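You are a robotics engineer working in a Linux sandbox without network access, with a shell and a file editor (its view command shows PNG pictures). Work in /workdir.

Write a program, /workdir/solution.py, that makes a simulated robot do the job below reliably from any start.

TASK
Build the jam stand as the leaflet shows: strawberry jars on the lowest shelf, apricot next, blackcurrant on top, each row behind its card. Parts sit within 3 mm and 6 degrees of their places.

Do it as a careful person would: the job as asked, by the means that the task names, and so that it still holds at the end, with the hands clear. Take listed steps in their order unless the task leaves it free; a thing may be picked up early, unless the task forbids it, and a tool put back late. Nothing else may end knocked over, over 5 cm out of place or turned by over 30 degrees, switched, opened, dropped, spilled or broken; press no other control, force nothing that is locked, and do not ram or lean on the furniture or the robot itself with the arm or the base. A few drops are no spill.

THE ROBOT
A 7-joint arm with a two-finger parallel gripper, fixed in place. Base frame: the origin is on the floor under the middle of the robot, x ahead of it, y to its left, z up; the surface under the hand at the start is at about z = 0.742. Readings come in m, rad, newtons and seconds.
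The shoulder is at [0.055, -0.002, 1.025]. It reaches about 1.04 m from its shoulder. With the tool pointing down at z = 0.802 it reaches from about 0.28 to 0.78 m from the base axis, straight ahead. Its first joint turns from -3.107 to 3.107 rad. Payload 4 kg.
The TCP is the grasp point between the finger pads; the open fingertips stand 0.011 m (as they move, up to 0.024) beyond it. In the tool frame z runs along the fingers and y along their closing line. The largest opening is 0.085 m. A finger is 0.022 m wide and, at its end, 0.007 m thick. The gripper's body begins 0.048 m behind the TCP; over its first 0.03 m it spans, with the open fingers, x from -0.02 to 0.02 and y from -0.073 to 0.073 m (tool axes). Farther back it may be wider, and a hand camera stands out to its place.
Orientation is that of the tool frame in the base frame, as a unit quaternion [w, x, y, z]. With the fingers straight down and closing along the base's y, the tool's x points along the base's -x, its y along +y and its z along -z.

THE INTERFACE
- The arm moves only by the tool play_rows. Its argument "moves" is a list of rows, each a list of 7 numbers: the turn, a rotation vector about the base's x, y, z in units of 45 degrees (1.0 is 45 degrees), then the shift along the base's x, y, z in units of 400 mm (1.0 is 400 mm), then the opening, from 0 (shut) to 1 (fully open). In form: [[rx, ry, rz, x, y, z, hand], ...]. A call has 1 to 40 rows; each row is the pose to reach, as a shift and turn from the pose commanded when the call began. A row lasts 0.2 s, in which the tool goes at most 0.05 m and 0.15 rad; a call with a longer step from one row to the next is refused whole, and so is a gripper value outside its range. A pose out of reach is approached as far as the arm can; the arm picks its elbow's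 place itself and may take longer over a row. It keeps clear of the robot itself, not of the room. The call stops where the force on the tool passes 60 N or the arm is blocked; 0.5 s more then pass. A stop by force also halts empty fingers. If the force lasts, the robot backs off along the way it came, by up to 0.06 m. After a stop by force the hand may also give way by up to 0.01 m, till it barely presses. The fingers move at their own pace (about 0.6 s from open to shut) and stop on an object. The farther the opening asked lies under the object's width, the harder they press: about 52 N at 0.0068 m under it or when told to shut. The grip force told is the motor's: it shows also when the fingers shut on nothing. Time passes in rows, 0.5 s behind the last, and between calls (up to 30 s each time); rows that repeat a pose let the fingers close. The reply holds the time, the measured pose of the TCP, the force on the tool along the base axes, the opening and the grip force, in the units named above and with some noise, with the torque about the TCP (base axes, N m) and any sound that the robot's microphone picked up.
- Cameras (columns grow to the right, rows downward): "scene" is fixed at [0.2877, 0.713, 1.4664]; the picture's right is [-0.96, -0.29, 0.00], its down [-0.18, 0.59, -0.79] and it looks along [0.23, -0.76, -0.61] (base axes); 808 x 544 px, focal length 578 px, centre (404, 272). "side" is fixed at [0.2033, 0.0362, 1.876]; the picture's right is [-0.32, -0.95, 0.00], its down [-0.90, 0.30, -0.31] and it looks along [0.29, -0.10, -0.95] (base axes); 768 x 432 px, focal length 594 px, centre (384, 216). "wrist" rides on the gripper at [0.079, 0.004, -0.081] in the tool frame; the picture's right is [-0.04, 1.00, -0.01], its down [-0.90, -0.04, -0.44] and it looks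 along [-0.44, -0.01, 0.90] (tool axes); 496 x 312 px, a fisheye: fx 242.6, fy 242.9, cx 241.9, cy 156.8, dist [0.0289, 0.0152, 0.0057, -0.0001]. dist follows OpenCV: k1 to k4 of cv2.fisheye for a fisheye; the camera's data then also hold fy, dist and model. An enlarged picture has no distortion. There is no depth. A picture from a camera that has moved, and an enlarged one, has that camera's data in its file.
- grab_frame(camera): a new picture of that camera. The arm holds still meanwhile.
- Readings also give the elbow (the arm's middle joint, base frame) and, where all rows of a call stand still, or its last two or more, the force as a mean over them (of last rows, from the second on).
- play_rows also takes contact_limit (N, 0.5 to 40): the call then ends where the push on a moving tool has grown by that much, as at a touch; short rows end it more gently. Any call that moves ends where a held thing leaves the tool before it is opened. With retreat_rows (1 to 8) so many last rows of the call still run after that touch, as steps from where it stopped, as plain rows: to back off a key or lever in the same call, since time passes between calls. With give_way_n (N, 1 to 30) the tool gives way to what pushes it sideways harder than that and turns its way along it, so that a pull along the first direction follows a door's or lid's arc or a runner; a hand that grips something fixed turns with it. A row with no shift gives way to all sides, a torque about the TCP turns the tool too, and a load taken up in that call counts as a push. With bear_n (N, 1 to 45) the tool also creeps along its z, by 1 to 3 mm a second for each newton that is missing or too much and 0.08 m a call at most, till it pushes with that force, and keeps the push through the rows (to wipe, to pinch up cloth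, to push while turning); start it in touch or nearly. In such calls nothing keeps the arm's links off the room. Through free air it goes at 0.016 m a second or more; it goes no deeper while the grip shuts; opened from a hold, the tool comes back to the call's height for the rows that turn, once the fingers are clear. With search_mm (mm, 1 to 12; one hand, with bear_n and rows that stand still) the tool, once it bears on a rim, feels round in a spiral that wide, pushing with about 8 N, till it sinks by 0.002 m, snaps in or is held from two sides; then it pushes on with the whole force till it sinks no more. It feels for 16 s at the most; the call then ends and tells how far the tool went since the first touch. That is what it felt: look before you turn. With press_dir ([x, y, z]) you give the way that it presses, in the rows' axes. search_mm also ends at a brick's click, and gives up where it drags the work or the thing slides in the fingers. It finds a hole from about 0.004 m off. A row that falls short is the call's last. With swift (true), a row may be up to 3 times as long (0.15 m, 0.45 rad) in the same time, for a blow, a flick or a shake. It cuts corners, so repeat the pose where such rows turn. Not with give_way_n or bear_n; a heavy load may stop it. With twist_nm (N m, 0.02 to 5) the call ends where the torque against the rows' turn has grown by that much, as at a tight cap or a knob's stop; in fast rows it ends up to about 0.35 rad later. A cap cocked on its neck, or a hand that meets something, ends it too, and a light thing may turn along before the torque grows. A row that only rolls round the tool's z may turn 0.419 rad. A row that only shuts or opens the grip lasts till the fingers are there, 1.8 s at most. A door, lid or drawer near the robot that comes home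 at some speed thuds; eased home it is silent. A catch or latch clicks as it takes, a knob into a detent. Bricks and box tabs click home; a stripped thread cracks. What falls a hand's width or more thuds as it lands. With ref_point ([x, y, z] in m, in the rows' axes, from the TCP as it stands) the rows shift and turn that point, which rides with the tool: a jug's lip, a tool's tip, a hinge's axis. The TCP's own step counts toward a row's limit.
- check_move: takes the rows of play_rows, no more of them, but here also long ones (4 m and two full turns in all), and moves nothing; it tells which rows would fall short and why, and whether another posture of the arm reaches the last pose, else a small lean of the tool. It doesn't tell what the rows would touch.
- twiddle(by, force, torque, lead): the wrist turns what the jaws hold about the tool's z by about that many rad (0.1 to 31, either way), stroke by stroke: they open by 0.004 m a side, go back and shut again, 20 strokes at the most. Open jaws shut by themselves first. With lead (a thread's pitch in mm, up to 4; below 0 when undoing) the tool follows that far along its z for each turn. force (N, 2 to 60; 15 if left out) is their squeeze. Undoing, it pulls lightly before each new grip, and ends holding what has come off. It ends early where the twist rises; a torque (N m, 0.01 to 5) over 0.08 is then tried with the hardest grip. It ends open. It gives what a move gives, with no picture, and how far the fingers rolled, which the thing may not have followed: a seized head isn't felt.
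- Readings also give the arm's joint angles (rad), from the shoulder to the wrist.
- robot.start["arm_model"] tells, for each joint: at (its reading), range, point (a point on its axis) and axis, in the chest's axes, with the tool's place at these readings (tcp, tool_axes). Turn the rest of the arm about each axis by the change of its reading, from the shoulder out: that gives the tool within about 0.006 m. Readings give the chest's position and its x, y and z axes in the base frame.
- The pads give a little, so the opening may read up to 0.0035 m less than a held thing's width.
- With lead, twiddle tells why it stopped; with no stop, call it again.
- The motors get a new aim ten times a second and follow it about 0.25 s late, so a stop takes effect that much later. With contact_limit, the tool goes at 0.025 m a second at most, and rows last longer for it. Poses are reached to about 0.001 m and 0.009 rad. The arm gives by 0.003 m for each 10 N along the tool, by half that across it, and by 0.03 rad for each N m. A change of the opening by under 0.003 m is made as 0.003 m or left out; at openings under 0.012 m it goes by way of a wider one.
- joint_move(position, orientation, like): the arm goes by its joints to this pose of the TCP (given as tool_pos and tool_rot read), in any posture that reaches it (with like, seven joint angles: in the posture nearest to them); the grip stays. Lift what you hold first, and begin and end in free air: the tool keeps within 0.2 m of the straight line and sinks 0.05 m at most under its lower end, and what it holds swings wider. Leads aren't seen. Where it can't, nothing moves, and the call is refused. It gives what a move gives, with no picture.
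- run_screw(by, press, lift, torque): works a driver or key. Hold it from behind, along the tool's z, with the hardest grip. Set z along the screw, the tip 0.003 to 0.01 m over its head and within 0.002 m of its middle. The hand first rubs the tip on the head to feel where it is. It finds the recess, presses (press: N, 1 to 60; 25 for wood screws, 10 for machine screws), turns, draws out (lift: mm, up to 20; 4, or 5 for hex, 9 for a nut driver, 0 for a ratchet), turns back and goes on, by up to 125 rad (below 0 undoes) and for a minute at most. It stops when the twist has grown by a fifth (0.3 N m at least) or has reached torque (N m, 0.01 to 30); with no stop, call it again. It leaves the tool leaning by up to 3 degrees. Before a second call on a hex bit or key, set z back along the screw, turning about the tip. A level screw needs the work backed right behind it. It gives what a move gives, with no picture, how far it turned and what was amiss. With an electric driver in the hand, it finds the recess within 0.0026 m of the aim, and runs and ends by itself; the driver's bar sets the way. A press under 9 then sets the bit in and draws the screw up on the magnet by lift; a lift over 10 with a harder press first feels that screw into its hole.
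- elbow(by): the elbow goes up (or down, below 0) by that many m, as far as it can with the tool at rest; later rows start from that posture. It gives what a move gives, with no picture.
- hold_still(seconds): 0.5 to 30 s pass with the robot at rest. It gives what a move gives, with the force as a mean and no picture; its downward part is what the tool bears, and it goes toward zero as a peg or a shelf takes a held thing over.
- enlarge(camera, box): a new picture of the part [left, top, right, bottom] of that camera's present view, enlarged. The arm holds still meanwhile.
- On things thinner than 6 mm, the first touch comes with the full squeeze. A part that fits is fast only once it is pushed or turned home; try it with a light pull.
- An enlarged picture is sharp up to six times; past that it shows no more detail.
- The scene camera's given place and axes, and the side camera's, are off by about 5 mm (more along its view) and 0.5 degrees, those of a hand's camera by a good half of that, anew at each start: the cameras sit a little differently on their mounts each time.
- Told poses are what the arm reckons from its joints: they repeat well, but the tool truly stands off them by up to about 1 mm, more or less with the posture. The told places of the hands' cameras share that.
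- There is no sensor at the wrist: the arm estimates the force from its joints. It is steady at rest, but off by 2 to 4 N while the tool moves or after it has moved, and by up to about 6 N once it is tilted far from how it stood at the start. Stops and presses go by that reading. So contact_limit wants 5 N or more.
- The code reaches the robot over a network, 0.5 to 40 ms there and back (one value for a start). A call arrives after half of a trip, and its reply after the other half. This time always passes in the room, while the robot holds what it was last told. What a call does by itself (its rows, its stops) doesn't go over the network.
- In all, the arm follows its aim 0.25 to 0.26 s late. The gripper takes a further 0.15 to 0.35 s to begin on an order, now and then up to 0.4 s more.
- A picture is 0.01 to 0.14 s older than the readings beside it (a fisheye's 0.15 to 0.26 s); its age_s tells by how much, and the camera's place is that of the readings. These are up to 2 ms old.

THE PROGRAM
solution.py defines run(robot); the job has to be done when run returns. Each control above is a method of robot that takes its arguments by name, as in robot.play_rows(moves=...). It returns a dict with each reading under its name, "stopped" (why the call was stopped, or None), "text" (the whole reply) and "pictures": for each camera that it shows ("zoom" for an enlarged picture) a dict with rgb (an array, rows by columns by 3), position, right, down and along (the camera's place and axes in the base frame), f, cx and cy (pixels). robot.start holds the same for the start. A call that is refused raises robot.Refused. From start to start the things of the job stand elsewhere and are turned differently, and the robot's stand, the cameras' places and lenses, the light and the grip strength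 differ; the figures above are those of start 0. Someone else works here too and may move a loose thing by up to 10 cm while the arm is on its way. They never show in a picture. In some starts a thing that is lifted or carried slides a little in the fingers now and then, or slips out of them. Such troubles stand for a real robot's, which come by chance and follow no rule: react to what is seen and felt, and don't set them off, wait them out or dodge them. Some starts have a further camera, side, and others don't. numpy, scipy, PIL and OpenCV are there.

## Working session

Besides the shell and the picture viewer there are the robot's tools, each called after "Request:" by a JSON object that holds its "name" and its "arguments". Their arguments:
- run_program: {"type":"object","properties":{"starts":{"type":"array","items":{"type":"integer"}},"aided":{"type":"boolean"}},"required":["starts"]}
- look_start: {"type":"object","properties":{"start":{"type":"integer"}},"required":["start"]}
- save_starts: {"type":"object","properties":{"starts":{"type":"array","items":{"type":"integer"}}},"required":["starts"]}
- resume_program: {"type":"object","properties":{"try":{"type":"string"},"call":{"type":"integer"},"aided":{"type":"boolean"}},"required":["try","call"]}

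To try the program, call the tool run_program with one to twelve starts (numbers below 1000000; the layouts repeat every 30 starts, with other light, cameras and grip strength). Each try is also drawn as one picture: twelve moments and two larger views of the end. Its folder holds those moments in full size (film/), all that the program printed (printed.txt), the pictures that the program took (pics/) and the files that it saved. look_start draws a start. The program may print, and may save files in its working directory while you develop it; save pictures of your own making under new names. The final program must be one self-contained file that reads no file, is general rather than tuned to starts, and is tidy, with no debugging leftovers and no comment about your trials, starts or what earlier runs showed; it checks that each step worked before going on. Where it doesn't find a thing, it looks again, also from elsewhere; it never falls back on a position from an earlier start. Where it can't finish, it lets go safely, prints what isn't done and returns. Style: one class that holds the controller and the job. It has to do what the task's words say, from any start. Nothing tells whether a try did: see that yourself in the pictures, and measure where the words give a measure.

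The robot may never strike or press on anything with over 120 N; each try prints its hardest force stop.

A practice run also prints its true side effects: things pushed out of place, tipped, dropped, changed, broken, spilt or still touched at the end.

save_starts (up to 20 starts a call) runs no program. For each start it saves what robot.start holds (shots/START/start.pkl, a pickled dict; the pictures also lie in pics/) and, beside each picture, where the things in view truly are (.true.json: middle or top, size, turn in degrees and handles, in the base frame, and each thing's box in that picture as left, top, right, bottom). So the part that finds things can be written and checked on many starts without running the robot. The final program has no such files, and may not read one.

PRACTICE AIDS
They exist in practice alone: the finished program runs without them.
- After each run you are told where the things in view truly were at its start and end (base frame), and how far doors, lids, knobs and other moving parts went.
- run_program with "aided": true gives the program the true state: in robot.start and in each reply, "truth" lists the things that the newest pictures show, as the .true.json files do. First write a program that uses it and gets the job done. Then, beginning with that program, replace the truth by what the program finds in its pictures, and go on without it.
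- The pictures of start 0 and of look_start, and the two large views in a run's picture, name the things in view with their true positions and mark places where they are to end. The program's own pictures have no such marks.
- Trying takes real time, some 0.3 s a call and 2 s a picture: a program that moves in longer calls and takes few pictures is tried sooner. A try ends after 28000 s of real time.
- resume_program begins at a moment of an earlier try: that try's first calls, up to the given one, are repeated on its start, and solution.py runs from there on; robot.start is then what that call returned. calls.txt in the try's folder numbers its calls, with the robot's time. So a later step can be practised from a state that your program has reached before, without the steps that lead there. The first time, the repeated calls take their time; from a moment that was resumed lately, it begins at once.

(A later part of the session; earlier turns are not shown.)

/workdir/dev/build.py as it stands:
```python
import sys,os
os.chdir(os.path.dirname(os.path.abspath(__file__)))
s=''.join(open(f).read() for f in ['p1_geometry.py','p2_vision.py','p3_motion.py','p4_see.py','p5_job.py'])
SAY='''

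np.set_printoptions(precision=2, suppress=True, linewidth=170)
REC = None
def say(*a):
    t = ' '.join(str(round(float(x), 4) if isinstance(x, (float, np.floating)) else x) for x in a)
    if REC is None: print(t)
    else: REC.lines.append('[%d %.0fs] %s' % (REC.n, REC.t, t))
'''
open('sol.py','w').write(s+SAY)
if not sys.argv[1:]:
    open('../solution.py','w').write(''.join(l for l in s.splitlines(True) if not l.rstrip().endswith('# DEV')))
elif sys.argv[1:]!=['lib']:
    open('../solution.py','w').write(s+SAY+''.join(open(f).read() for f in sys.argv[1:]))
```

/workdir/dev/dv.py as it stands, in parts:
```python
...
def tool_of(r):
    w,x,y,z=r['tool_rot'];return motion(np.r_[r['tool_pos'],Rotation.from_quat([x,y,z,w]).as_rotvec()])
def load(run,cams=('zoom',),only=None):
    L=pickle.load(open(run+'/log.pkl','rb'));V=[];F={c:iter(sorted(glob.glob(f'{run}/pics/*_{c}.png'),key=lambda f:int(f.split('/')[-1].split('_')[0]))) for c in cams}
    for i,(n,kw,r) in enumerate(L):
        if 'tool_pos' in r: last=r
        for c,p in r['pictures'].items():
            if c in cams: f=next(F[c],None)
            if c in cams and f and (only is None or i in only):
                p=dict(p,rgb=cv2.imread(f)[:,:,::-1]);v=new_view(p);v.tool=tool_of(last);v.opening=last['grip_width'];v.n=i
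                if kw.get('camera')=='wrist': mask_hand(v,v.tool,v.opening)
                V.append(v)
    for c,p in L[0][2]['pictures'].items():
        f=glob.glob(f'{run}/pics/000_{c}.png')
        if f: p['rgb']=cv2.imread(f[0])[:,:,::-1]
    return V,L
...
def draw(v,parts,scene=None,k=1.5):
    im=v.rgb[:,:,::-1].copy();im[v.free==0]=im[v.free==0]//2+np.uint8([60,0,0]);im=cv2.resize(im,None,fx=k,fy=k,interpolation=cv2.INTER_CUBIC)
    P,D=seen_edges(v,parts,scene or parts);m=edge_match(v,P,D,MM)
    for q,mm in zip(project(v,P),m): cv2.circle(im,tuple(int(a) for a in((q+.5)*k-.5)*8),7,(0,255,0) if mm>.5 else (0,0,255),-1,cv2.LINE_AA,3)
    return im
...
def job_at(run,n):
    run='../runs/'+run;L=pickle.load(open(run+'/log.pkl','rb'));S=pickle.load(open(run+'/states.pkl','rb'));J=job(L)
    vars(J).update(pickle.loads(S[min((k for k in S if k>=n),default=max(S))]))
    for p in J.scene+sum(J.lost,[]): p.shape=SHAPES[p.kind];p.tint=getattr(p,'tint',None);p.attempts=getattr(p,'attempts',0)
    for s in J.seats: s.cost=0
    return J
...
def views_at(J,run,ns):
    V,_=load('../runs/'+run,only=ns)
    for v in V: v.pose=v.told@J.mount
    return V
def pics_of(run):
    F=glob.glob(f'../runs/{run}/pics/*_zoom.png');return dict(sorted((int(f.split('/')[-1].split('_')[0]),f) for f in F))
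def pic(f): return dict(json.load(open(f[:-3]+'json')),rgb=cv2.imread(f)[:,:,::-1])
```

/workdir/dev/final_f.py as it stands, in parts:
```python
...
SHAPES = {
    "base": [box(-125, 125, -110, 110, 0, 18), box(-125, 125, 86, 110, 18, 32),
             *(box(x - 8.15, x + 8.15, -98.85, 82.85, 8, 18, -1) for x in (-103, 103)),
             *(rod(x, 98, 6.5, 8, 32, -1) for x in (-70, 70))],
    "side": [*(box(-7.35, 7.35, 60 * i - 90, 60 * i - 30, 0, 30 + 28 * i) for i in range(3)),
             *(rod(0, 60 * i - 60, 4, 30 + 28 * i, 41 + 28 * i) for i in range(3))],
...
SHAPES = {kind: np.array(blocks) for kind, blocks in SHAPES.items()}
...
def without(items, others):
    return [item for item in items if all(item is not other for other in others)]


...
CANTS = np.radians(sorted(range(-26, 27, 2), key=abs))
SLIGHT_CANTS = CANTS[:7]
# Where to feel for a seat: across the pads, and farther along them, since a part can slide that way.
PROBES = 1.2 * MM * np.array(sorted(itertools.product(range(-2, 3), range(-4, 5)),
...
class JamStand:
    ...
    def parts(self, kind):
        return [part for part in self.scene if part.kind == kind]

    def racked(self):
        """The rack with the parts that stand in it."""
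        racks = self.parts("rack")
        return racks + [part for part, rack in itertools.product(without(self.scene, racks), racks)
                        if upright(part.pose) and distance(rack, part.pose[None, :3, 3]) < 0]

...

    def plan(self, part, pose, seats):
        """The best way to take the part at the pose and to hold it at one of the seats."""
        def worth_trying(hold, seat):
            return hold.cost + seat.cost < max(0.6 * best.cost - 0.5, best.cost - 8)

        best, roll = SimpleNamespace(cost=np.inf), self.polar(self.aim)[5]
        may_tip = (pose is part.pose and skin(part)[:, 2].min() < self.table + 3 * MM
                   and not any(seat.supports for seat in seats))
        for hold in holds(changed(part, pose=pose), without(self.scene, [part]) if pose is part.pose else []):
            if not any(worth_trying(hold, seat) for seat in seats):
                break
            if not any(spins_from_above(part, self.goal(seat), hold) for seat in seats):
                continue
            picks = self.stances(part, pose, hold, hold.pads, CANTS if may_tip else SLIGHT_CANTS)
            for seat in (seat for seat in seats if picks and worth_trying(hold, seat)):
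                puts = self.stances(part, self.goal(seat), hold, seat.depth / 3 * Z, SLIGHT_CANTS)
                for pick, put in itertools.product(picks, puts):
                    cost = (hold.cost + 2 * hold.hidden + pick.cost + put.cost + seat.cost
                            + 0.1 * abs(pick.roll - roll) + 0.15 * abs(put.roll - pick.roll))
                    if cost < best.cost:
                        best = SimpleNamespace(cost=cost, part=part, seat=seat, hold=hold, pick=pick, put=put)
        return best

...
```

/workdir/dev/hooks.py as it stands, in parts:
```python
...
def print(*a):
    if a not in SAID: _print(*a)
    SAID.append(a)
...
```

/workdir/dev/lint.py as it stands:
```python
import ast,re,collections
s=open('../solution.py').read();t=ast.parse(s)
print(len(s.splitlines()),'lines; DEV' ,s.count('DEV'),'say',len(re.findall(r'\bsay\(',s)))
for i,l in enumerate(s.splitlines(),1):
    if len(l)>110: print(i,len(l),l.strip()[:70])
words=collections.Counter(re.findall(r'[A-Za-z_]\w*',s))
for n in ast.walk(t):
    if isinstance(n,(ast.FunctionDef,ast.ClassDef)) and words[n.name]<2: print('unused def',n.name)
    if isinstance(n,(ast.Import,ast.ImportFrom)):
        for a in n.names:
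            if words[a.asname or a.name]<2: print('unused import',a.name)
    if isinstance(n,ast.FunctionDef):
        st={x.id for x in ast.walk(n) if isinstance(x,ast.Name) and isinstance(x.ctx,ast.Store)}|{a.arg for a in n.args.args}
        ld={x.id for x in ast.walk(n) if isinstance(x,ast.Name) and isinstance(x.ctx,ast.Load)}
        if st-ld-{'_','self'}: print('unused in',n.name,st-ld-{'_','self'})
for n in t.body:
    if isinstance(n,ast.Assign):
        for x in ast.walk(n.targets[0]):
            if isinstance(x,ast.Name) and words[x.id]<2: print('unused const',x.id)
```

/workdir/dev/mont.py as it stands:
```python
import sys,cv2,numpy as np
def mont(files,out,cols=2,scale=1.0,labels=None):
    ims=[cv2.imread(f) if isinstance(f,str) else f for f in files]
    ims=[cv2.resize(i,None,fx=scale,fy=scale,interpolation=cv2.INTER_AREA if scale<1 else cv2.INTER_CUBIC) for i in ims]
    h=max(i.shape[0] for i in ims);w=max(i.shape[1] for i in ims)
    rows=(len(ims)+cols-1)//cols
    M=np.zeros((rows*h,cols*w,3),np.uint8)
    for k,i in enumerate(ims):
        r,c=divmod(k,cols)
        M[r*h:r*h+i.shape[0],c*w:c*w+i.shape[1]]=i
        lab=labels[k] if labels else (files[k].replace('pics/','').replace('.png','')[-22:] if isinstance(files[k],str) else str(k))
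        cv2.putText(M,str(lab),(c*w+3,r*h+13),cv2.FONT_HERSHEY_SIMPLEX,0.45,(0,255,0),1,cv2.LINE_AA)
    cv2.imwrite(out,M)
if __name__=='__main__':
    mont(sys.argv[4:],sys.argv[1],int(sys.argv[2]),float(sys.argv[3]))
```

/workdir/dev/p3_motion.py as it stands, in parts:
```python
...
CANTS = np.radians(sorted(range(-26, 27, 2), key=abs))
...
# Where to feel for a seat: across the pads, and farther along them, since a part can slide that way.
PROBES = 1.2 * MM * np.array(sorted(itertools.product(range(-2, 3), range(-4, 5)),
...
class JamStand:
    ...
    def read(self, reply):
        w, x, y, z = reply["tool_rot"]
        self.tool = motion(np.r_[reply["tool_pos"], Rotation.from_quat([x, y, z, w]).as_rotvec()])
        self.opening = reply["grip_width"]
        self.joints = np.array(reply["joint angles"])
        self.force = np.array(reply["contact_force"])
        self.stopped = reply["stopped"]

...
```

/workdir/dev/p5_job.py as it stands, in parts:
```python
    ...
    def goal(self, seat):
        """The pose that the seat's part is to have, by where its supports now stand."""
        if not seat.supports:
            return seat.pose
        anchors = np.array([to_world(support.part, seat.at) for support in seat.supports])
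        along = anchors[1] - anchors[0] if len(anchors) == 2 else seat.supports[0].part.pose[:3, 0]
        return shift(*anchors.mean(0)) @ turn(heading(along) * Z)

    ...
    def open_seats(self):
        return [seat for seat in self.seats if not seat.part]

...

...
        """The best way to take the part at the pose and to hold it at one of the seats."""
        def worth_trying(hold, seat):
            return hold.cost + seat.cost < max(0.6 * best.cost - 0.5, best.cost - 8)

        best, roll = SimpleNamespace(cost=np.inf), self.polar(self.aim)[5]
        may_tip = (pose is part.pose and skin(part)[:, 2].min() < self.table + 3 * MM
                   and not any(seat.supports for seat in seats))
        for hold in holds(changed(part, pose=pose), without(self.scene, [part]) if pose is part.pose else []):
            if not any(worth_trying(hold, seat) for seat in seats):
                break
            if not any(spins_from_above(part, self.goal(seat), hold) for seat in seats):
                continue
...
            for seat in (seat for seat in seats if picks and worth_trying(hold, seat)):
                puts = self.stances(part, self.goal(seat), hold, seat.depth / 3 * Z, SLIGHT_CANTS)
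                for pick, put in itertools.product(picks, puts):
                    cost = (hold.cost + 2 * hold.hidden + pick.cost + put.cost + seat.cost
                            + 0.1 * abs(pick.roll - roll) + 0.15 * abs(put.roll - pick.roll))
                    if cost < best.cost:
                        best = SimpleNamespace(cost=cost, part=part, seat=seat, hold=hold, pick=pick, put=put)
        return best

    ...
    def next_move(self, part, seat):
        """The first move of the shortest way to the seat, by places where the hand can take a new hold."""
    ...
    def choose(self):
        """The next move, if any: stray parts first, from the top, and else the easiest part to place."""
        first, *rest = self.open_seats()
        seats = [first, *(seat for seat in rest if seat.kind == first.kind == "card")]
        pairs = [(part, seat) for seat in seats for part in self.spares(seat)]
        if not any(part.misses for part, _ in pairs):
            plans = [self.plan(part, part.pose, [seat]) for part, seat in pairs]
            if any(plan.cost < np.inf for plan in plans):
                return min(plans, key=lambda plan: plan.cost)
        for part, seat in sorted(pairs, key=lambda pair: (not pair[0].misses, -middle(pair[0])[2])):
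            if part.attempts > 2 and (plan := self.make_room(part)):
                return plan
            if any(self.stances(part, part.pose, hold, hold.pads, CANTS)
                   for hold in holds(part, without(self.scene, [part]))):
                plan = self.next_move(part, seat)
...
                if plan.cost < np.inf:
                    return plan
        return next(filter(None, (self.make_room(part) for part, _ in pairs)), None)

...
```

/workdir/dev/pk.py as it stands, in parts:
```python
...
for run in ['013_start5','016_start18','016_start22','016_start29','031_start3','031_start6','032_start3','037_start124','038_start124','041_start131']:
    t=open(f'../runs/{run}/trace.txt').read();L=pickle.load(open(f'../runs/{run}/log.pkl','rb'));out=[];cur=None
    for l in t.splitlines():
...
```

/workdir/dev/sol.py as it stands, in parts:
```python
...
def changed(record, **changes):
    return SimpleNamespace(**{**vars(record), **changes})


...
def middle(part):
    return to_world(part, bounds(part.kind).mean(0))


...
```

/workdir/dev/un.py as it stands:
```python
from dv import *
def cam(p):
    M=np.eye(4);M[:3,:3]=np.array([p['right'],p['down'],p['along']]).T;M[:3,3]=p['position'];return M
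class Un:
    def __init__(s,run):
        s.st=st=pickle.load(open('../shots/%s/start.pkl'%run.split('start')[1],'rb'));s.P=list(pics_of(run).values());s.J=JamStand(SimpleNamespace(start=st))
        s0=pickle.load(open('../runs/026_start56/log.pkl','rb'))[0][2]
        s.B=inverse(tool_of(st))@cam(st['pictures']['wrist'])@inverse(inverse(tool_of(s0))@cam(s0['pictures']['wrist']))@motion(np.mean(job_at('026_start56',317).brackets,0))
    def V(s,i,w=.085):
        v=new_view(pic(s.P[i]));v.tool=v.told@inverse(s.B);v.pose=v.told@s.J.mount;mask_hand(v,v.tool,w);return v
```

View /workdir/dev/a.png

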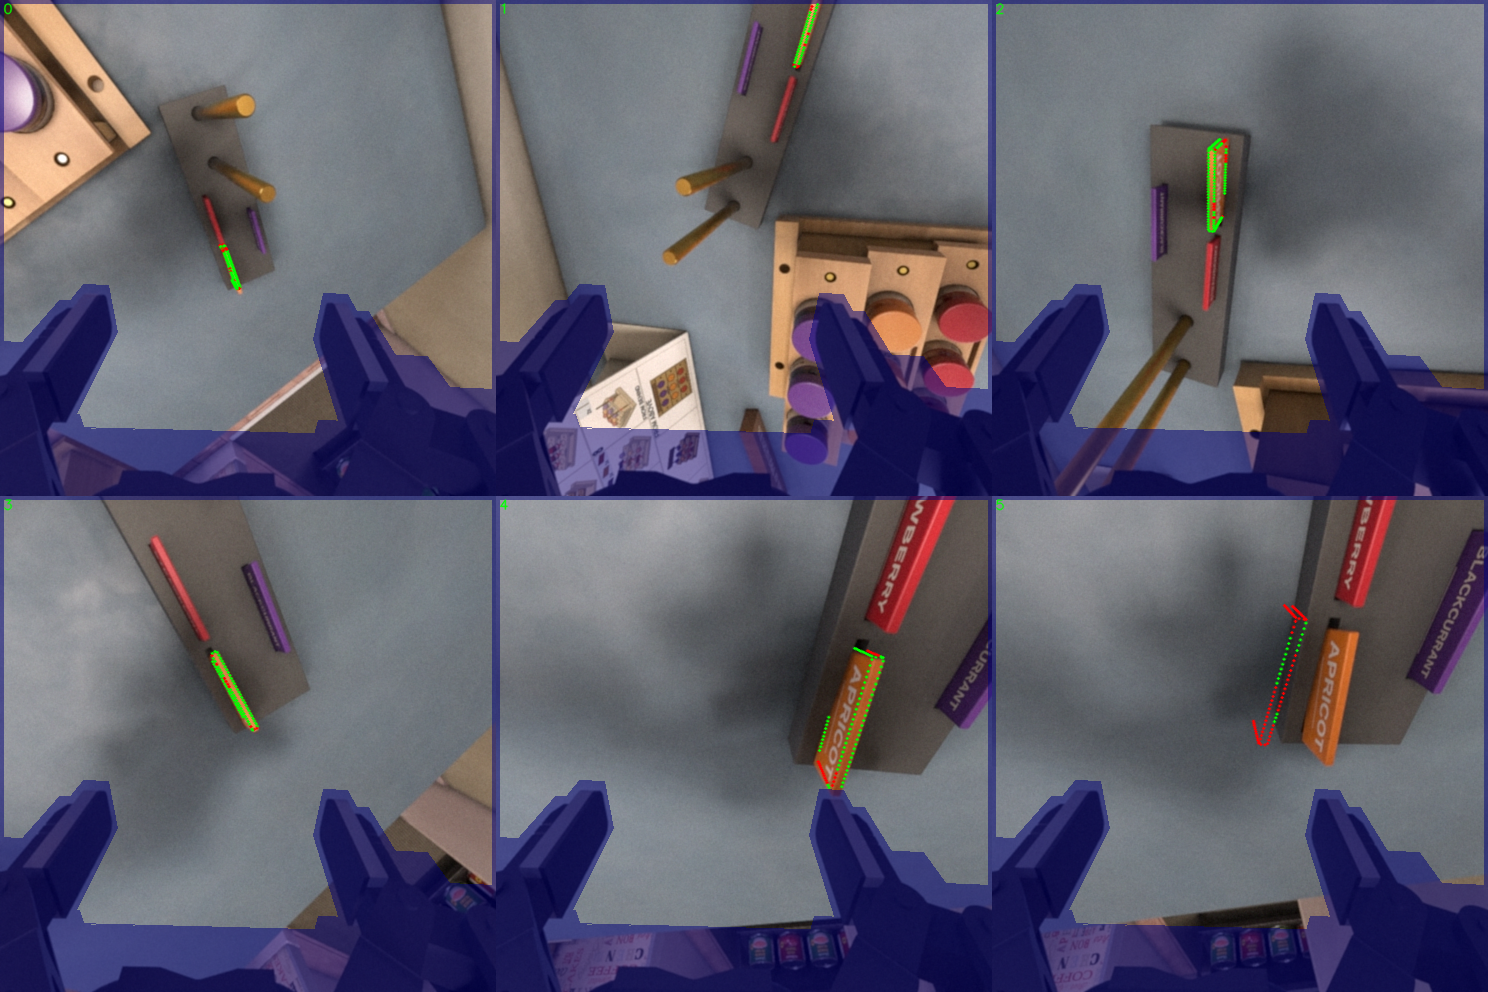

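```bash
cd /workdir/dev; export OMP_NUM_THREADS=1 OPENBLAS_NUM_THREADS=1; cmp ../solution.py final_f.py && echo same; diff -q p5_job.py old8/p5_job.py; diff -q p3_motion.py old8/p3_motion.py
python3 - <<'E'
def sub(f,a,b):
    s=open(f).read(); assert s.count(a)==1,(f,a,s.count(a)); open(f,'w').write(s.replace(a,b))
sub('p3_motion.py','SLIGHT_CANTS = CANTS[:7]\n','SLIGHT_CANTS, MODERATE_CANTS = CANTS[:7], CANTS[:15]\n')
sub('p5_job.py','def plan(self, part, pose, seats):','def plan(self, part, pose, seats, cants=SLIGHT_CANTS):')
sub('p5_job.py','CANTS if may_tip else SLIGHT_CANTS)','CANTS if may_tip else cants)')
sub('p5_job.py','''                plan = self.next_move(part, seat)
''','''                plan = self.next_move(part, seat)
                if plan.cost == np.inf and not without([part], self.racked()):
                    plan = self.plan(part, part.pose, [seat], MODERATE_CANTS)
''')
E
python3 build.py lib
cat > t179.py <<'E'
from un import *
import base64,zlib
U=Un('049_start179');J=U.J
vars(J).update(pickle.load(open(f'un_179_78.pkl','rb')))
for p in J.scene: p.shape=SHAPES[p.kind]
cards={c.flavour:c for c in J.parts('card')}
for s in J.open_seats()[:2]: s.part=cards[s.flavour];s.part.pose=J.goal(s);s.part.attempts=0
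st=dict(U.st);st['pictures']={'scene':dict(st['pictures']['scene'],rgb=None)}
S={k:x for k,x in vars(J).items() if k in('table','size','mount','scene','seats','spots')}
t=open('res116.py').read().split('"');t[1]=base64.b64encode(zlib.compress(pickle.dumps((st,S)))).decode();open('res.py','w').write('"'.join(t))
t=time.time();p=J.choose();print(time.time()-t,p and (p.cost,p.part.flavour,p.hold.pads))
E
time python3 t179.py
awk '/enlarge/{n++; if(n>=94 && n<=98) print n-1, $0}' ../runs/049_start179/calls.txt
```

```text
same
  level 32 96
  level 24 72
  level 40 32
95.71874618530273 (np.float64(15.835133766118437), 'blackcurrant', array([-0.032,  0.   ,  0.031]))
93 474 975.6 s enlarge
94 483 994.1 s enlarge
95 491 1005.0 s enlarge
96 495 1041.9 s enlarge
97 499 1046.1 s enlarge
real	1m36.474s
user	1m36.226s
sys	0m0.116s
```

```bash
cd /workdir/dev; python3 build.py; python3 lint.py; cp ../solution.py final_g.py; diff final_f.py final_g.py; python3 build.py hooks.py res.py
```

```text
1608 lines; DEV 0 say 0
unused def __init__
646c646
< SLIGHT_CANTS = CANTS[:7]
---
> SLIGHT_CANTS, MODERATE_CANTS = CANTS[:7], CANTS[:15]
1327c1327
<     def plan(self, part, pose, seats):
---
>     def plan(self, part, pose, seats, cants=SLIGHT_CANTS):
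1340c1340
<             picks = self.stances(part, pose, hold, hold.pads, CANTS if may_tip else SLIGHT_CANTS)
---
>             picks = self.stances(part, pose, hold, hold.pads, CANTS if may_tip else cants)
1414a1415,1416
>                 if plan.cost == np.inf and not without([part], self.racked()):
>                     plan = self.plan(part, part.pose, [seat], MODERATE_CANTS)
```

Request:
{"name": "resume_program", "arguments": {"try": "049_start179", "call": 491}}

```text
start 179: the program ran to its end; ended at 2741 s after 704 calls; force stops 0; side effects: none; picture: runs/051_start179/film.png
truly, at the start (base frame, m): jam stand base middle [0.396, 0.422, 0.752], turned -32.0 degrees; stepped side middle [0.281, 0.23, 0.786], turned -116.0 degrees; sign post middle [0.602, 0.486, 0.828], turned -37.0 degrees; stepped side middle [0.305, 0.27, 0.786], turned -112.0 degrees; sign post middle [0.635, 0.448, 0.828], turned -43.0 degrees; jar shelf middle [0.09, 0.366, 0.743], turned -33.0 degrees; flavour card middle [0.657, 0.389, 0.761], turned -49.0 degrees; strawberry jam jar middle [0.692, 0.213, 0.756], turned -33.0 degrees; strawberry jam jar middle [0.542, 0.332, 0.756], turned -108.0 degrees; strawberry jam jar middle [0.423, 0.202, 0.756], turned -44.0 degrees; jar shelf middle [0.108, 0.492, 0.743], turned -38.0 degrees; flavour card middle [0.701, 0.339, 0.761], turned 131.0 degrees; apricot jam jar middle [0.552, 0.159, 0.756], turned -44.0 degrees; apricot jam jar middle [0.569, 0.106, 0.756], turned -23.0 degrees; apricot jam jar middle [0.62, 0.154, 0.756], turned -12.0 degrees; jar shelf middle [0.146, 0.585, 0.743], turned -40.0 degrees
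truly, at the end (base frame, m): jam stand base middle [0.396, 0.422, 0.752], turned -32.0 degrees; stepped side middle [0.301, 0.472, 0.795], turned -32.0 degrees; sign post middle [0.611, 0.491, 0.828], turned -28.0 degrees; stepped side middle [0.481, 0.359, 0.795], turned -32.0 degrees; sign post middle [0.8, 0.548, 0.742], turned -176.0 degrees; jar shelf middle [0.424, 0.467, 0.84], turned -32.0 degrees; flavour card middle [0.346, 0.343, 0.793], turned -32.0 degrees; strawberry jam jar middle [0.362, 0.368, 0.801], turned -2.0 degrees; strawberry jam jar middle [0.416, 0.335, 0.801], turned -25.0 degrees; strawberry jam jar middle [0.308, 0.402, 0.801], turned -19.0 degrees; jar shelf middle [0.392, 0.416, 0.811], turned -32.0 degrees; flavour card middle [0.38, 0.396, 0.822], turned 148.0 degrees; apricot jam jar middle [0.449, 0.387, 0.829], turned -20.0 degrees; apricot jam jar middle [0.341, 0.455, 0.829], turned 87.0 degrees; apricot jam jar middle [0.395, 0.42, 0.829], turned 19.0 degrees; jar shelf middle [0.359, 0.363, 0.782], turned -32.0 degrees
Looking again: the fingers met something beside the post.
Looking again: the arm could not get through.
Looking again: a post was not found.
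Looking again: the post is not in the hand as it should be.
Looking again: the post is no longer where it was.
Not done: post, post, sign
real 2889 cpu 945
```

```bash
cd /workdir/dev; cp final_f.py ../solution.py; ls -d ../runs/* | tail -2
```

```text
../runs/049_start184
../runs/051_start179
```

```bash
cd /workdir/runs/051_start179; grep -v 'locate \(jar\|shelf\|side\)' trace.txt | cut -c1-230 | head -120
```

```text
[6 1019s]   unwind [ 0.21  0.35  0.02  0.98 -0.01  1.81  0.01]
[27 1047s]   locate base 17 0.67 [0.05 0.06 0.48]
[27 1047s]   locate rack 3 0.73 [ 2.12  2.67 25.81]
[27 1047s]   locate card 1 0.77 [0.34 0.02 4.23]
[27 1047s]   perch card 8 [0.77 0.53 0.54]
[27 1047s]   locate card 1 0.6 [ 0.08 -0.22 -7.13]
[27 1047s]   perch card 8 [0.6  0.43 0.44]
[27 1047s]   locate post 1 0.75 [-1.85  0.83 -0.  ]
[27 1047s]   locate card 1 0.71 [-1.13 -1.48 -2.15]
[27 1047s]   locate sign 1 0.81 [ 0.12  0.04 -0.39]
[27 1047s]   locate post 1 0.71 [ 0.51  1.86 -0.  ]
[27 1047s] jar hues [-1.35 -1.32 -1.31 -0.05 -0.03 -0.02  0.41  0.41  0.42]
[27 1047s] card hues [-1.34 -0.02  0.38]
[27 1047s]   level 32 96
[27 1047s]   level 42 54
[27 1047s]   level 22 32
[27 1047s] card blackcurrant seat cost 15.86 [31.84  0.   30.81] pitch 1
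[30 1083s]   locate card 1 0.87 [-0.04 -0.29  0.62]
[32 1087s]   trim [-0.23  0.18  0.03  0.14  0.   -0.33] [-0.23  0.18  0.03]
[35 1090s]   closed 5.1 3.9 [-0.29  0.08 -0.48 -0.89  0.6  -2.08]
[39 1098s]   gauge 0.88 0.88 [ 0.  0. -0.  0.  0. -0.]
[39 1098s]   locate base 17 0.82 [ 0.1  -0.33 -1.48]
[41 1101s]   trim [-0.65 -0.21  0.12  0.28  0.09  0.14] [-0.62 -0.28  0.09]
[42 1104s]   stop stopped in row 12: the force on the tool changed by as much  [-0.24  0.22 10.59  1.69 -1.96  1.21]
[42 1104s]   poke (0.0, 0.0) err [-0.29  0.13  0.56  2.47 -0.77  1.21]
[47 1109s]   locate base 17 0.81 [0.02 0.09 0.83]
[47 1109s]   locate card 1 0.8 [-0.13  0.42 -0.33]
[47 1109s]   perch card 1 [0.8  0.51 0.56]
[47 1109s] post None seat cost 3.65 [  0.     0.   135.56] pitch 10
[50 1115s]   locate post 1 0.59 [   8.08   11.99 -273.74]
[52 1118s]   trim [-0.42  0.44 -0.42  0.02  0.48  0.21] [-0.42  0.44 -0.42]
[53 1119s]   stop stopped in row 4: the force on the tool changed by as much a [ -9.08  -8.35  49.87   5.11 -10.02  -3.31]
[53 1119s] TROUBLE the fingers met something beside the post
[80 1154s]   locate base 18 0.7 [-0.24 -0.05  0.49]
[80 1154s]   locate rack 2 0.82 [ 1.7   2.68 26.57]
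[80 1154s]   locate card 1 0.75 [-0.22  0.25  2.3 ]
[80 1154s]   perch card 8 [0.75 0.51 0.55]
[80 1154s]   locate card 1 0.77 [0.26 0.1  6.72]
[80 1154s]   perch card 8 [0.77 0.5  0.51]
[80 1154s]   locate card 1 0.62 [-0.14 -0.37 -2.98]
[80 1154s]   perch card 8 [0.62 0.46 0.48]
[80 1154s]   locate post 1 0.63 [-0.97  0.52 -0.  ]
[80 1154s]   locate sign 1 0.82 [-0.22 -0.39  0.2 ]
[80 1154s]   locate post 1 0.8 [  6.43  -0.56 -41.09]
[80 1154s] jar hues [-1.35 -1.32 -1.31 -0.05 -0.03 -0.02  0.41  0.41  0.42]
[80 1154s] card hues [-1.34 -0.02  0.38]
[80 1154s] post None seat cost 3.6 [  0.     0.   135.56] pitch 20
[83 1172s]   locate post 1 0.44 [ -0.2    5.74 109.6 ]
[85 1175s]   trim [-0.07 -0.42  0.19 -0.34 -0.15  0.1 ] [-0.07 -0.42  0.19]
[88 1180s]   closed 12.2 12.3 [-0.   -0.83  0.23  4.11 -0.39 -0.35]
[91 1183s]   gauge 0.38 0.38 [-0.  0.  0.  0. -0.  0.]
[92 1187s]   stop  [-0.82  5.23 23.64 28.33 -1.79 -0.11]
[93 1188s]   stop  [  0.7   -5.1  -25.   -23.01   0.65  -1.4 ]
[95 1190s]   stop  [ 0.78  3.23 22.34  8.09 -1.7   1.3 ]
[96 1192s]   stop  [ -1.1   -3.2  -21.4  -14.12   3.26  -0.92]
[98 1201s]   unwind [ 1.    0.36 -0.03  0.97  0.01  1.82 -0.01]
[99 1207s]   stop  [ 2.38  2.53 19.14  9.66 -6.64  4.72]
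[100 1208s]   stop  [ -3.    -2.3  -19.4  -11.28   8.26   2.86]
[100 1208s] TROUBLE the arm could not get through
[103 1214s]   gauge 0.15 0.15 [-0. -0.  0.  0.  0.  0.]
[105 1216s]   trim [-0.26  0.11  0.1   0.39 -0.32 -0.35] [-0.67 -0.54  0.23]
[107 1218s]   trim [ 1.1   1.27  0.46  0.39 -0.32 -0.35] [0.69 0.62 0.6 ]
[110 1228s]   poke (0.0, 0.0) err [-0.28  0.29 -9.91  4.29  2.81 -1.73]
[113 1239s]   poke (0.0, -1.2) err [-0.26  0.4  -9.7   5.77  1.51 -1.47]
[116 1250s]   poke (0.0, 1.2) err [ 0.02  0.33 -9.81  4.29  2.81 -1.73]
[119 1261s]   poke (-1.2, 0.0) err [-0.3   0.4  -9.7   2.5   1.3   0.82]
[122 1272s]   poke (0.0, -2.4) err [ -0.63   0.92 -10.01   2.55   4.34  -0.51]
[126 1276s]   gauge 0.03 0.03 [-0.68  0.   -1.88 -0.   -0.    0.  ]
[128 1278s]   trim [-0.34  0.14  0.76  0.3  -0.15 -0.01] [-0.53 -0.24  0.83]
[130 1288s]   poke (0.0, 0.0) err [-0.17  0.41 -7.6   3.98  0.    1.08]
[133 1299s]   poke (0.0, -1.2) err [ 0.35  0.16 -8.09 -1.32 -0.59 -1.38]
[136 1310s]   poke (0.0, 1.2) err [-0.79 -0.13 -7.91  1.25  2.86 -0.74]
[139 1321s]   poke (-1.2, 0.0) err [-0.67  0.49 -7.81  1.25  2.86 -0.74]
[142 1332s]   poke (0.0, -2.4) err [-1.33  0.43 -7.91  1.51  2.63 -2.22]
[145 1343s]   poke (0.0, 2.4) err [-0.36 -0.07 -7.8   0.21  1.15 -2.45]
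[148 1354s]   poke (1.2, 0.0) err [-0.23  0.24 -8.01  1.25  2.86 -0.74]
[151 1365s]   poke (0.0, -3.6) err [-0.9  -0.05 -8.21  1.25  2.86 -0.74]
[154 1376s]   poke (0.0, 3.6) err [-0.13  0.26 -8.11  1.25  2.86 -0.74]
[157 1387s]   poke (-1.2, -1.2) err [-0.26  0.43 -8.    2.76  1.07 -0.66]
[160 1398s]   poke (-1.2, 1.2) err [-0.32  0.12 -8.    2.76  1.07 -0.66]
[164 1402s]   gauge 0.0 0.0 [-0.68  0.01 -1.88 -0.   -0.   -0.  ]
[166 1404s]   trim [ 0.45  0.35  0.8   0.08 -0.3  -0.3 ] [0.08 0.13 0.92]
[168 1414s]   stop stopped in row 12: the force on the tool changed by as much  [ 0.26 -0.49  4.   -0.71  2.88 -0.66]
[168 1414s]   poke (0.0, 0.0) err [-0.62  0.08 -6.    2.76  1.07 -0.66]
[195 1448s]   locate base 18 0.68 [ 0.09 -0.17 -1.43]
[195 1448s]   locate rack 2 0.78 [  6.95  -0.73 -11.66]
[195 1448s]   locate card 1 0.71 [ 0.16 -0.84  7.93]
[195 1448s]   perch card 8 [0.71 0.51 0.56]
[195 1448s]   locate card 1 0.78 [0.48 0.16 6.09]
[195 1448s]   perch card 8 [0.78 0.55 0.56]
[195 1448s]   locate card 1 0.62 [-0.   -0.25 -2.13]
[195 1448s]   perch card 8 [0.62 0.43 0.44]
[195 1448s]   locate post 1 0.73 [ 0.91 -0.27  0.  ]
[195 1448s]   locate sign 1 0.82 [ 0.27  0.28 -0.47]
[195 1448s]   locate post 1 0.0 [-0.85  0.91  0.  ]
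[195 1448s] search post 8 (np.float64(0.39), 14, [551.0, 21.0, 742.0], [1.0, 0.0, -0.0]) (np.float64(0.36), 11, [306.0, 167.0, 742.0], [1.0, 0.0, 0.0])
[201 1487s] search post 2 (np.float64(0.38), 11, [546.0, 24.0, 742.0], [1.0, 0.0, -0.0]) (np.float64(0.35), 6, [523.0, 37.0, 742.0], [1.0, -0.0, -0.0])
[207 1500s] search post 2
[213 1517s] search post 2
[213 1517s] TROUBLE a post was not found
[238 1556s]   locate base 18 0.68 [ 0.   -0.16  0.19]
[238 1556s]   locate rack 2 0.79 [-0.05 -0.01  0.13]
[238 1556s]   locate card 1 0.73 [ 0.05 -0.86 11.63]
[238 1556s]   perch card 8 [0.73 0.54 0.56]
[238 1556s]   locate card 1 0.77 [0.4  0.15 6.06]
[238 1556s]   perch card 8 [0.77 0.49 0.55]
[238 1556s]   locate card 1 0.59 [-0.08 -0.29 -3.54]
[238 1556s]   perch card 8 [0.59 0.42 0.42]
[238 1556s]   locate post 1 0.74 [ 0.09 -0.02 -0.  ]
[238 1556s]   locate sign 1 0.81 [ 0.08 -0.11 -0.45]
[238 1556s] search post 8 (np.float64(0.43), 22, [583.0, 0.0, 742.0], [1.0, 0.0, 0.0]) (np.float64(0.41), 16, [619.0, -20.0, 742.0], [1.0, -0.0, -0.0])
[244 1596s] search post 2 (np.float64(0.39), 12, [579.0, 5.0, 742.0], [1.0, 0.0, 0.0]) (np.float64(0.36), 8, [609.0, -13.0, 742.0], [1.0, 0.0, 0.0])
[250 1610s] search post 2
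[256 1628s] search post 2
[256 1628s] TROUBLE a post was not found
[281 1668s]   locate base 18 0.68 [-0.03 -0.04 -0.1 ]
[281 1668s]   locate rack 2 0.8 [-0.04 -0.05  0.78]
[281 1668s]   locate card 1 0.73 [ 0.1  -0.87  5.15]
[281 1668s]   perch card 8 [0.73 0.51 0.56]
[281 1668s]   locate card 1 0.8 [0.43 0.15 6.74]
```

View /workdir/runs/051_start179/film.png

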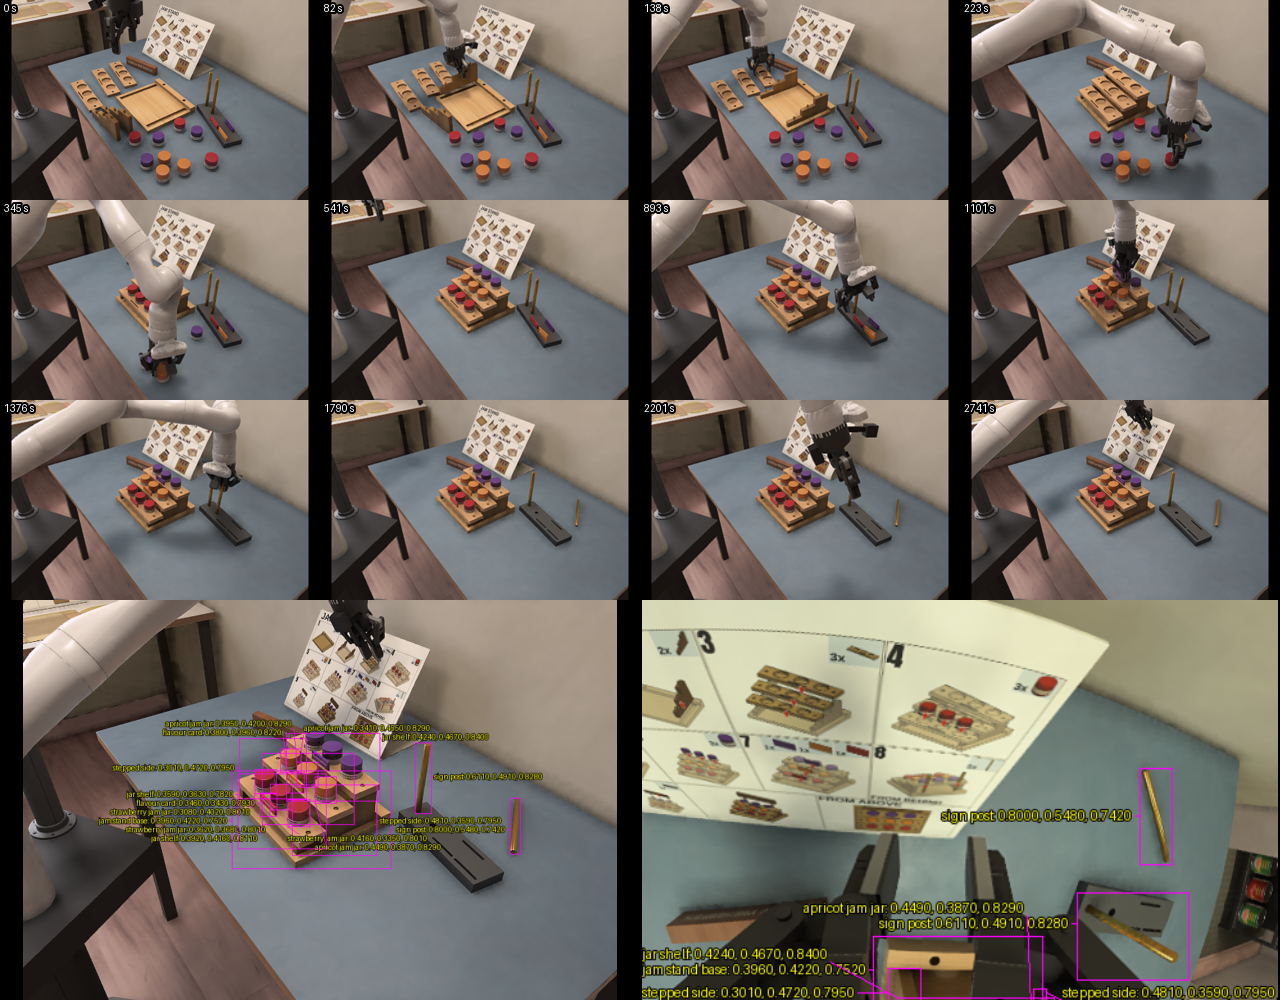

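```bash
cd /workdir/dev; export OMP_NUM_THREADS=1 OPENBLAS_NUM_THREADS=1
cat > u179.py <<'E'
from dv import *
run='051_start179'
L=pickle.load(open(f'../runs/{run}/log.pkl','rb'))
for i in list(range(48,56))+list(range(81,112)):
    n,kw,r=L[i]
    if 'tool_pos' in r: print(i,n,len(kw.get('moves',[])),np.array(r['tool_pos']),np.array(r['contact_force']).round(1),np.array(r['moment']).round(2),r['grip_width'],np.array(r['joint angles']).round(2),(r['stopped'] or '')[:50])
print(L[92][2]['text'])
F=sorted(glob.glob(f'../runs/{run}/pics/*'));print(len(F),F[:4],sum(n=='enlarge' for n,_,_ in L))
ims=[];lab=[]
for n in (50,83,91,103,126,164):
    J=job_at(run,n);v,=views_at(J,run,[n])
    P=[changed(J.load.part,pose=J.tool@J.load.held)] if J.load else J.parts('post')+J.parts('rack')
    ims.append(draw(v,P,k=1));lab.append(str(n));print(n,[middle(p) for p in P])
mont(ims,'a.png',3,1,lab)
E
python3 u179.py
```

```text
48 play_rows 13 [0.635 0.451 0.94 ] [-2.4 -0.1  1.7] [-0.01 -0.35  0.01] 0.0851 [ 0.57  1.17 -0.38  0.25  0.24  1.62  0.76] 
49 hold_still 0 [0.635 0.452 0.941] [-2.5 -0.2  1.3] [ 0.06 -0.32 -0.04] 0.0851 [ 0.57  1.17 -0.38  0.25  0.24  1.61  0.76] 
51 play_rows 2 [0.634 0.456 0.94 ] [-2.   0.2  0.8] [ 0.   -0.14 -0.12] 0.0224 [ 0.58  1.19 -0.38  0.21  0.24  1.64  0.76] 
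52 hold_still 0 [0.634 0.456 0.94 ] [-1.9  0.3  0.6] [ 0.01 -0.12 -0.11] 0.0224 [ 0.58  1.19 -0.38  0.21  0.24  1.64  0.76] 
53 play_rows 12 [0.64  0.459 0.938] [-2.7 -0.2  1.5] [-0.08 -0.22 -0.15] 0.0224 [ 0.58  1.2  -0.38  0.19  0.23  1.63  0.77] stopped in row 4: the force on the tool changed by
54 play_rows 4 [0.625 0.447 0.987] [-1.7 -0.3  0.2] [ 0.11 -0.06 -0.11] 0.0224 [ 0.58  1.12 -0.38  0.22  0.23  1.69  0.76] 
55 play_rows 13 [0.436 0.076 1.08 ] [-0.6  0.8  0.3] [-0.11  0.   -0.13] 0.0851 [-0.39  0.25 -0.76  1.53  0.17  1.43  2.43] 
81 play_rows 20 [0.654 0.464 0.941] [-3.3  0.4  2.1] [-0.22 -0.46 -0.23] 0.0851 [ 0.66  1.08  0.48  0.5  -0.71  1.43 -2.12] 
82 hold_still 0 [0.655 0.464 0.941] [-3.3  0.3  2.1] [-0.17 -0.48 -0.22] 0.0851 [ 0.66  1.08  0.48  0.5  -0.71  1.42 -2.12] 
84 play_rows 3 [0.654 0.47  0.941] [-3.3 -0.4  1.5] [-0.12 -0.43 -0.13] 0.0288 [ 0.66  1.09  0.48  0.48 -0.71  1.43 -2.13] 
85 hold_still 0 [0.654 0.47  0.941] [-3.4 -0.4  1.4] [-0.12 -0.45 -0.13] 0.0288 [ 0.66  1.09  0.48  0.48 -0.71  1.43 -2.13] 
86 play_rows 11 [0.654 0.47  0.889] [-2.2  1.   1.5] [-0.21 -0.1  -0.2 ] 0.0288 [ 0.68  1.11  0.46  0.61 -0.72  1.3  -2.07] 
87 play_rows 1 [0.654 0.47  0.889] [-4.4 -0.5  2.4] [ 0.02 -0.21 -0.28] 0.0122 [ 0.68  1.11  0.46  0.61 -0.72  1.31 -2.06] 
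88 hold_still 0 [0.654 0.47  0.889] [-4.3 -0.3  2.5] [-0.02 -0.21 -0.29] 0.0122 [ 0.68  1.11  0.46  0.61 -0.72  1.31 -2.07] 
89 play_rows 7 [0.654 0.47  0.968] [-1.   0.4  0.8] [-0.19  0.03 -0.31] 0.0122 [ 0.63  1.1   0.46  0.35 -0.7   1.52 -2.19] 
90 hold_still 0 [0.654 0.47  0.968] [-0.7  0.4  0.3] [-0.18  0.04 -0.27] 0.0122 [ 0.63  1.1   0.46  0.35 -0.7   1.52 -2.19] 
92 play_rows 15 [0.386 0.548 0.972] [-3.5  3.2 28.7] [-0.14  0.13 -0.25] 0.0122 [ 1.2   0.65  0.49  1.31 -0.63  1.02 -2.17] 
93 play_rows 3 [0.387 0.543 0.987] [-1.4  2.2 -0.2] [-0.02 -0.26 -0.24] 0.0122 [ 1.2   0.64  0.5   1.27 -0.6   1.08 -2.2 ] 
94 elbow 0 [0.387 0.543 0.988] [-2.6  0.3 -0.8] [ 0.21 -0.39 -0.21] 0.0122 [ 1.11  0.62  0.33  1.26 -0.47  1.05 -2.28] 
95 play_rows 3 [0.388 0.546 0.971] [-2.7  2.  26.1] [-0.49  0.06 -0.27] 0.0122 [ 1.11  0.64  0.32  1.29 -0.49  1.   -2.26] 
96 play_rows 3 [0.387 0.543 0.989] [-1.9  1.7  1.2] [-0.14 -0.33 -0.32] 0.0122 [ 1.11  0.62  0.33  1.24 -0.46  1.07 -2.29] 
97 play_rows 7 [0.387 0.543 1.087] [-3.   0.6  1.9] [-0.3  -0.33 -0.31] 0.0122 [ 1.1   0.59  0.35  0.99 -0.43  1.34 -2.39] 
98 joint_move 0 [0.292 0.386 1.186] [-0.7  0.9 -0.5] [-0.05  0.07 -0.09] 0.0122 [ 1.    0.36 -0.03  0.97  0.01  1.82 -0.01] 
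99 play_rows 25 [0.389 0.545 0.968] [-4.4  1.9 25.1] [-0.54 -0.38 -0.29] 0.0122 [ 1.15  0.65  0.4   1.3  -0.55  1.   -2.21] 
100 play_rows 3 [0.386 0.543 0.988] [-0.8  0.5  0.4] [ 0.05 -0.2  -0.21] 0.0122 [ 1.16  0.63  0.42  1.25 -0.53  1.08 -2.24] 
101 play_rows 15 [0.655 0.469 0.936] [-2.1  2.5  0.1] [-0.54 -0.28 -0.28] 0.0122 [ 0.63  1.09  0.36  0.47 -0.61  1.42 -2.16] 
102 hold_still 0 [0.655 0.469 0.936] [-2.3  1.7  0.2] [-0.48 -0.31 -0.26] 0.0122 [ 0.63  1.09  0.36  0.46 -0.61  1.42 -2.16] 
104 play_rows 4 [0.655 0.47  0.919] [-2.8  0.2  2.6] [-0.29 -0.23 -0.36] 0.0122 [ 0.65  1.1   0.41  0.52 -0.66  1.38 -2.12] 
105 hold_still 0 [0.655 0.47  0.918] [-3.1  0.1  1.9] [-0.25 -0.26 -0.38] 0.0122 [ 0.65  1.1   0.42  0.52 -0.66  1.38 -2.12] 
106 play_rows 1 [0.656 0.47  0.919] [-2.8  0.4  1.3] [-0.28 -0.15 -0.27] 0.0122 [ 0.65  1.1   0.42  0.5  -0.66  1.39 -2.13] 
107 hold_still 0 [0.656 0.471 0.919] [-2.8  0.4  1.4] [-0.27 -0.15 -0.29] 0.0122 [ 0.65  1.1   0.42  0.5  -0.66  1.39 -2.13] 
108 play_rows 1 [0.655 0.47  0.918] [-3.1 -0.9  1.6] [-0.12 -0.23 -0.21] 0.0122 [ 0.65  1.1   0.41  0.52 -0.66  1.38 -2.12] 
109 play_rows 31 [0.655 0.47  0.903] [-1.8 -1.2  0.3] [ 0.1   0.   -0.13] 0.0122 [ 0.66  1.1   0.41  0.56 -0.66  1.34 -2.1 ] 
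110 play_rows 12 [0.655 0.47  0.88 ] [-3.   0.1  2.4] [-0.13 -0.35 -0.26] 0.0122 [ 0.66  1.12  0.4   0.61 -0.67  1.28 -2.08] 
111 play_rows 4 [0.655 0.471 0.918] [-1.7  0.6  0.8] [-0.08 -0.13 -0.18] 0.0122 [ 0.65  1.1   0.41  0.5  -0.65  1.38 -2.13] 
time: 1187.0
tool_pos: [0.3862, 0.5478, 0.972]
tool_rot: [0.135, -0.683, 0.706, 0.13]
contact_force: [-3.5, 3.2, 28.7]
moment: [-0.14, 0.13, -0.25]
grip_width: 0.0122
grasp_force: 22.5
joint angles: [1.199, 0.649, 0.489, 1.309, -0.627, 1.021, -2.168]
elbow: [0.1591, 0.2369, 1.3581]
joints allow a turn about the tool's z of: [1.047, -6.283]
chest position: [-0.0004, -0.0005, 1.0247]
chest axes: [[1.0, 0.0, 0.0004], [0.0, 1.0, 0.0004], [-0.0004, -0.0004, 1.0]]
360 ['../runs/051_start179/pics/1001_zoom.json', '../runs/051_start179/pics/1001_zoom.png', '../runs/051_start179/pics/1004_zoom.json', '../runs/051_start179/pics/1004_zoom.png'] 179
50 [array([0.602, 0.491, 0.829]), array([0.641, 0.457, 0.823]), array([0.676, 0.428, 0.747])]
83 [array([0.601, 0.492, 0.829]), array([0.655, 0.469, 0.823]), array([0.678, 0.43 , 0.747])]
91 [array([0.654, 0.474, 0.902])]
103 [array([0.655, 0.474, 0.87 ])]
126 [array([0.655, 0.474, 0.87 ])]
164 [array([0.655, 0.474, 0.87 ])]
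```

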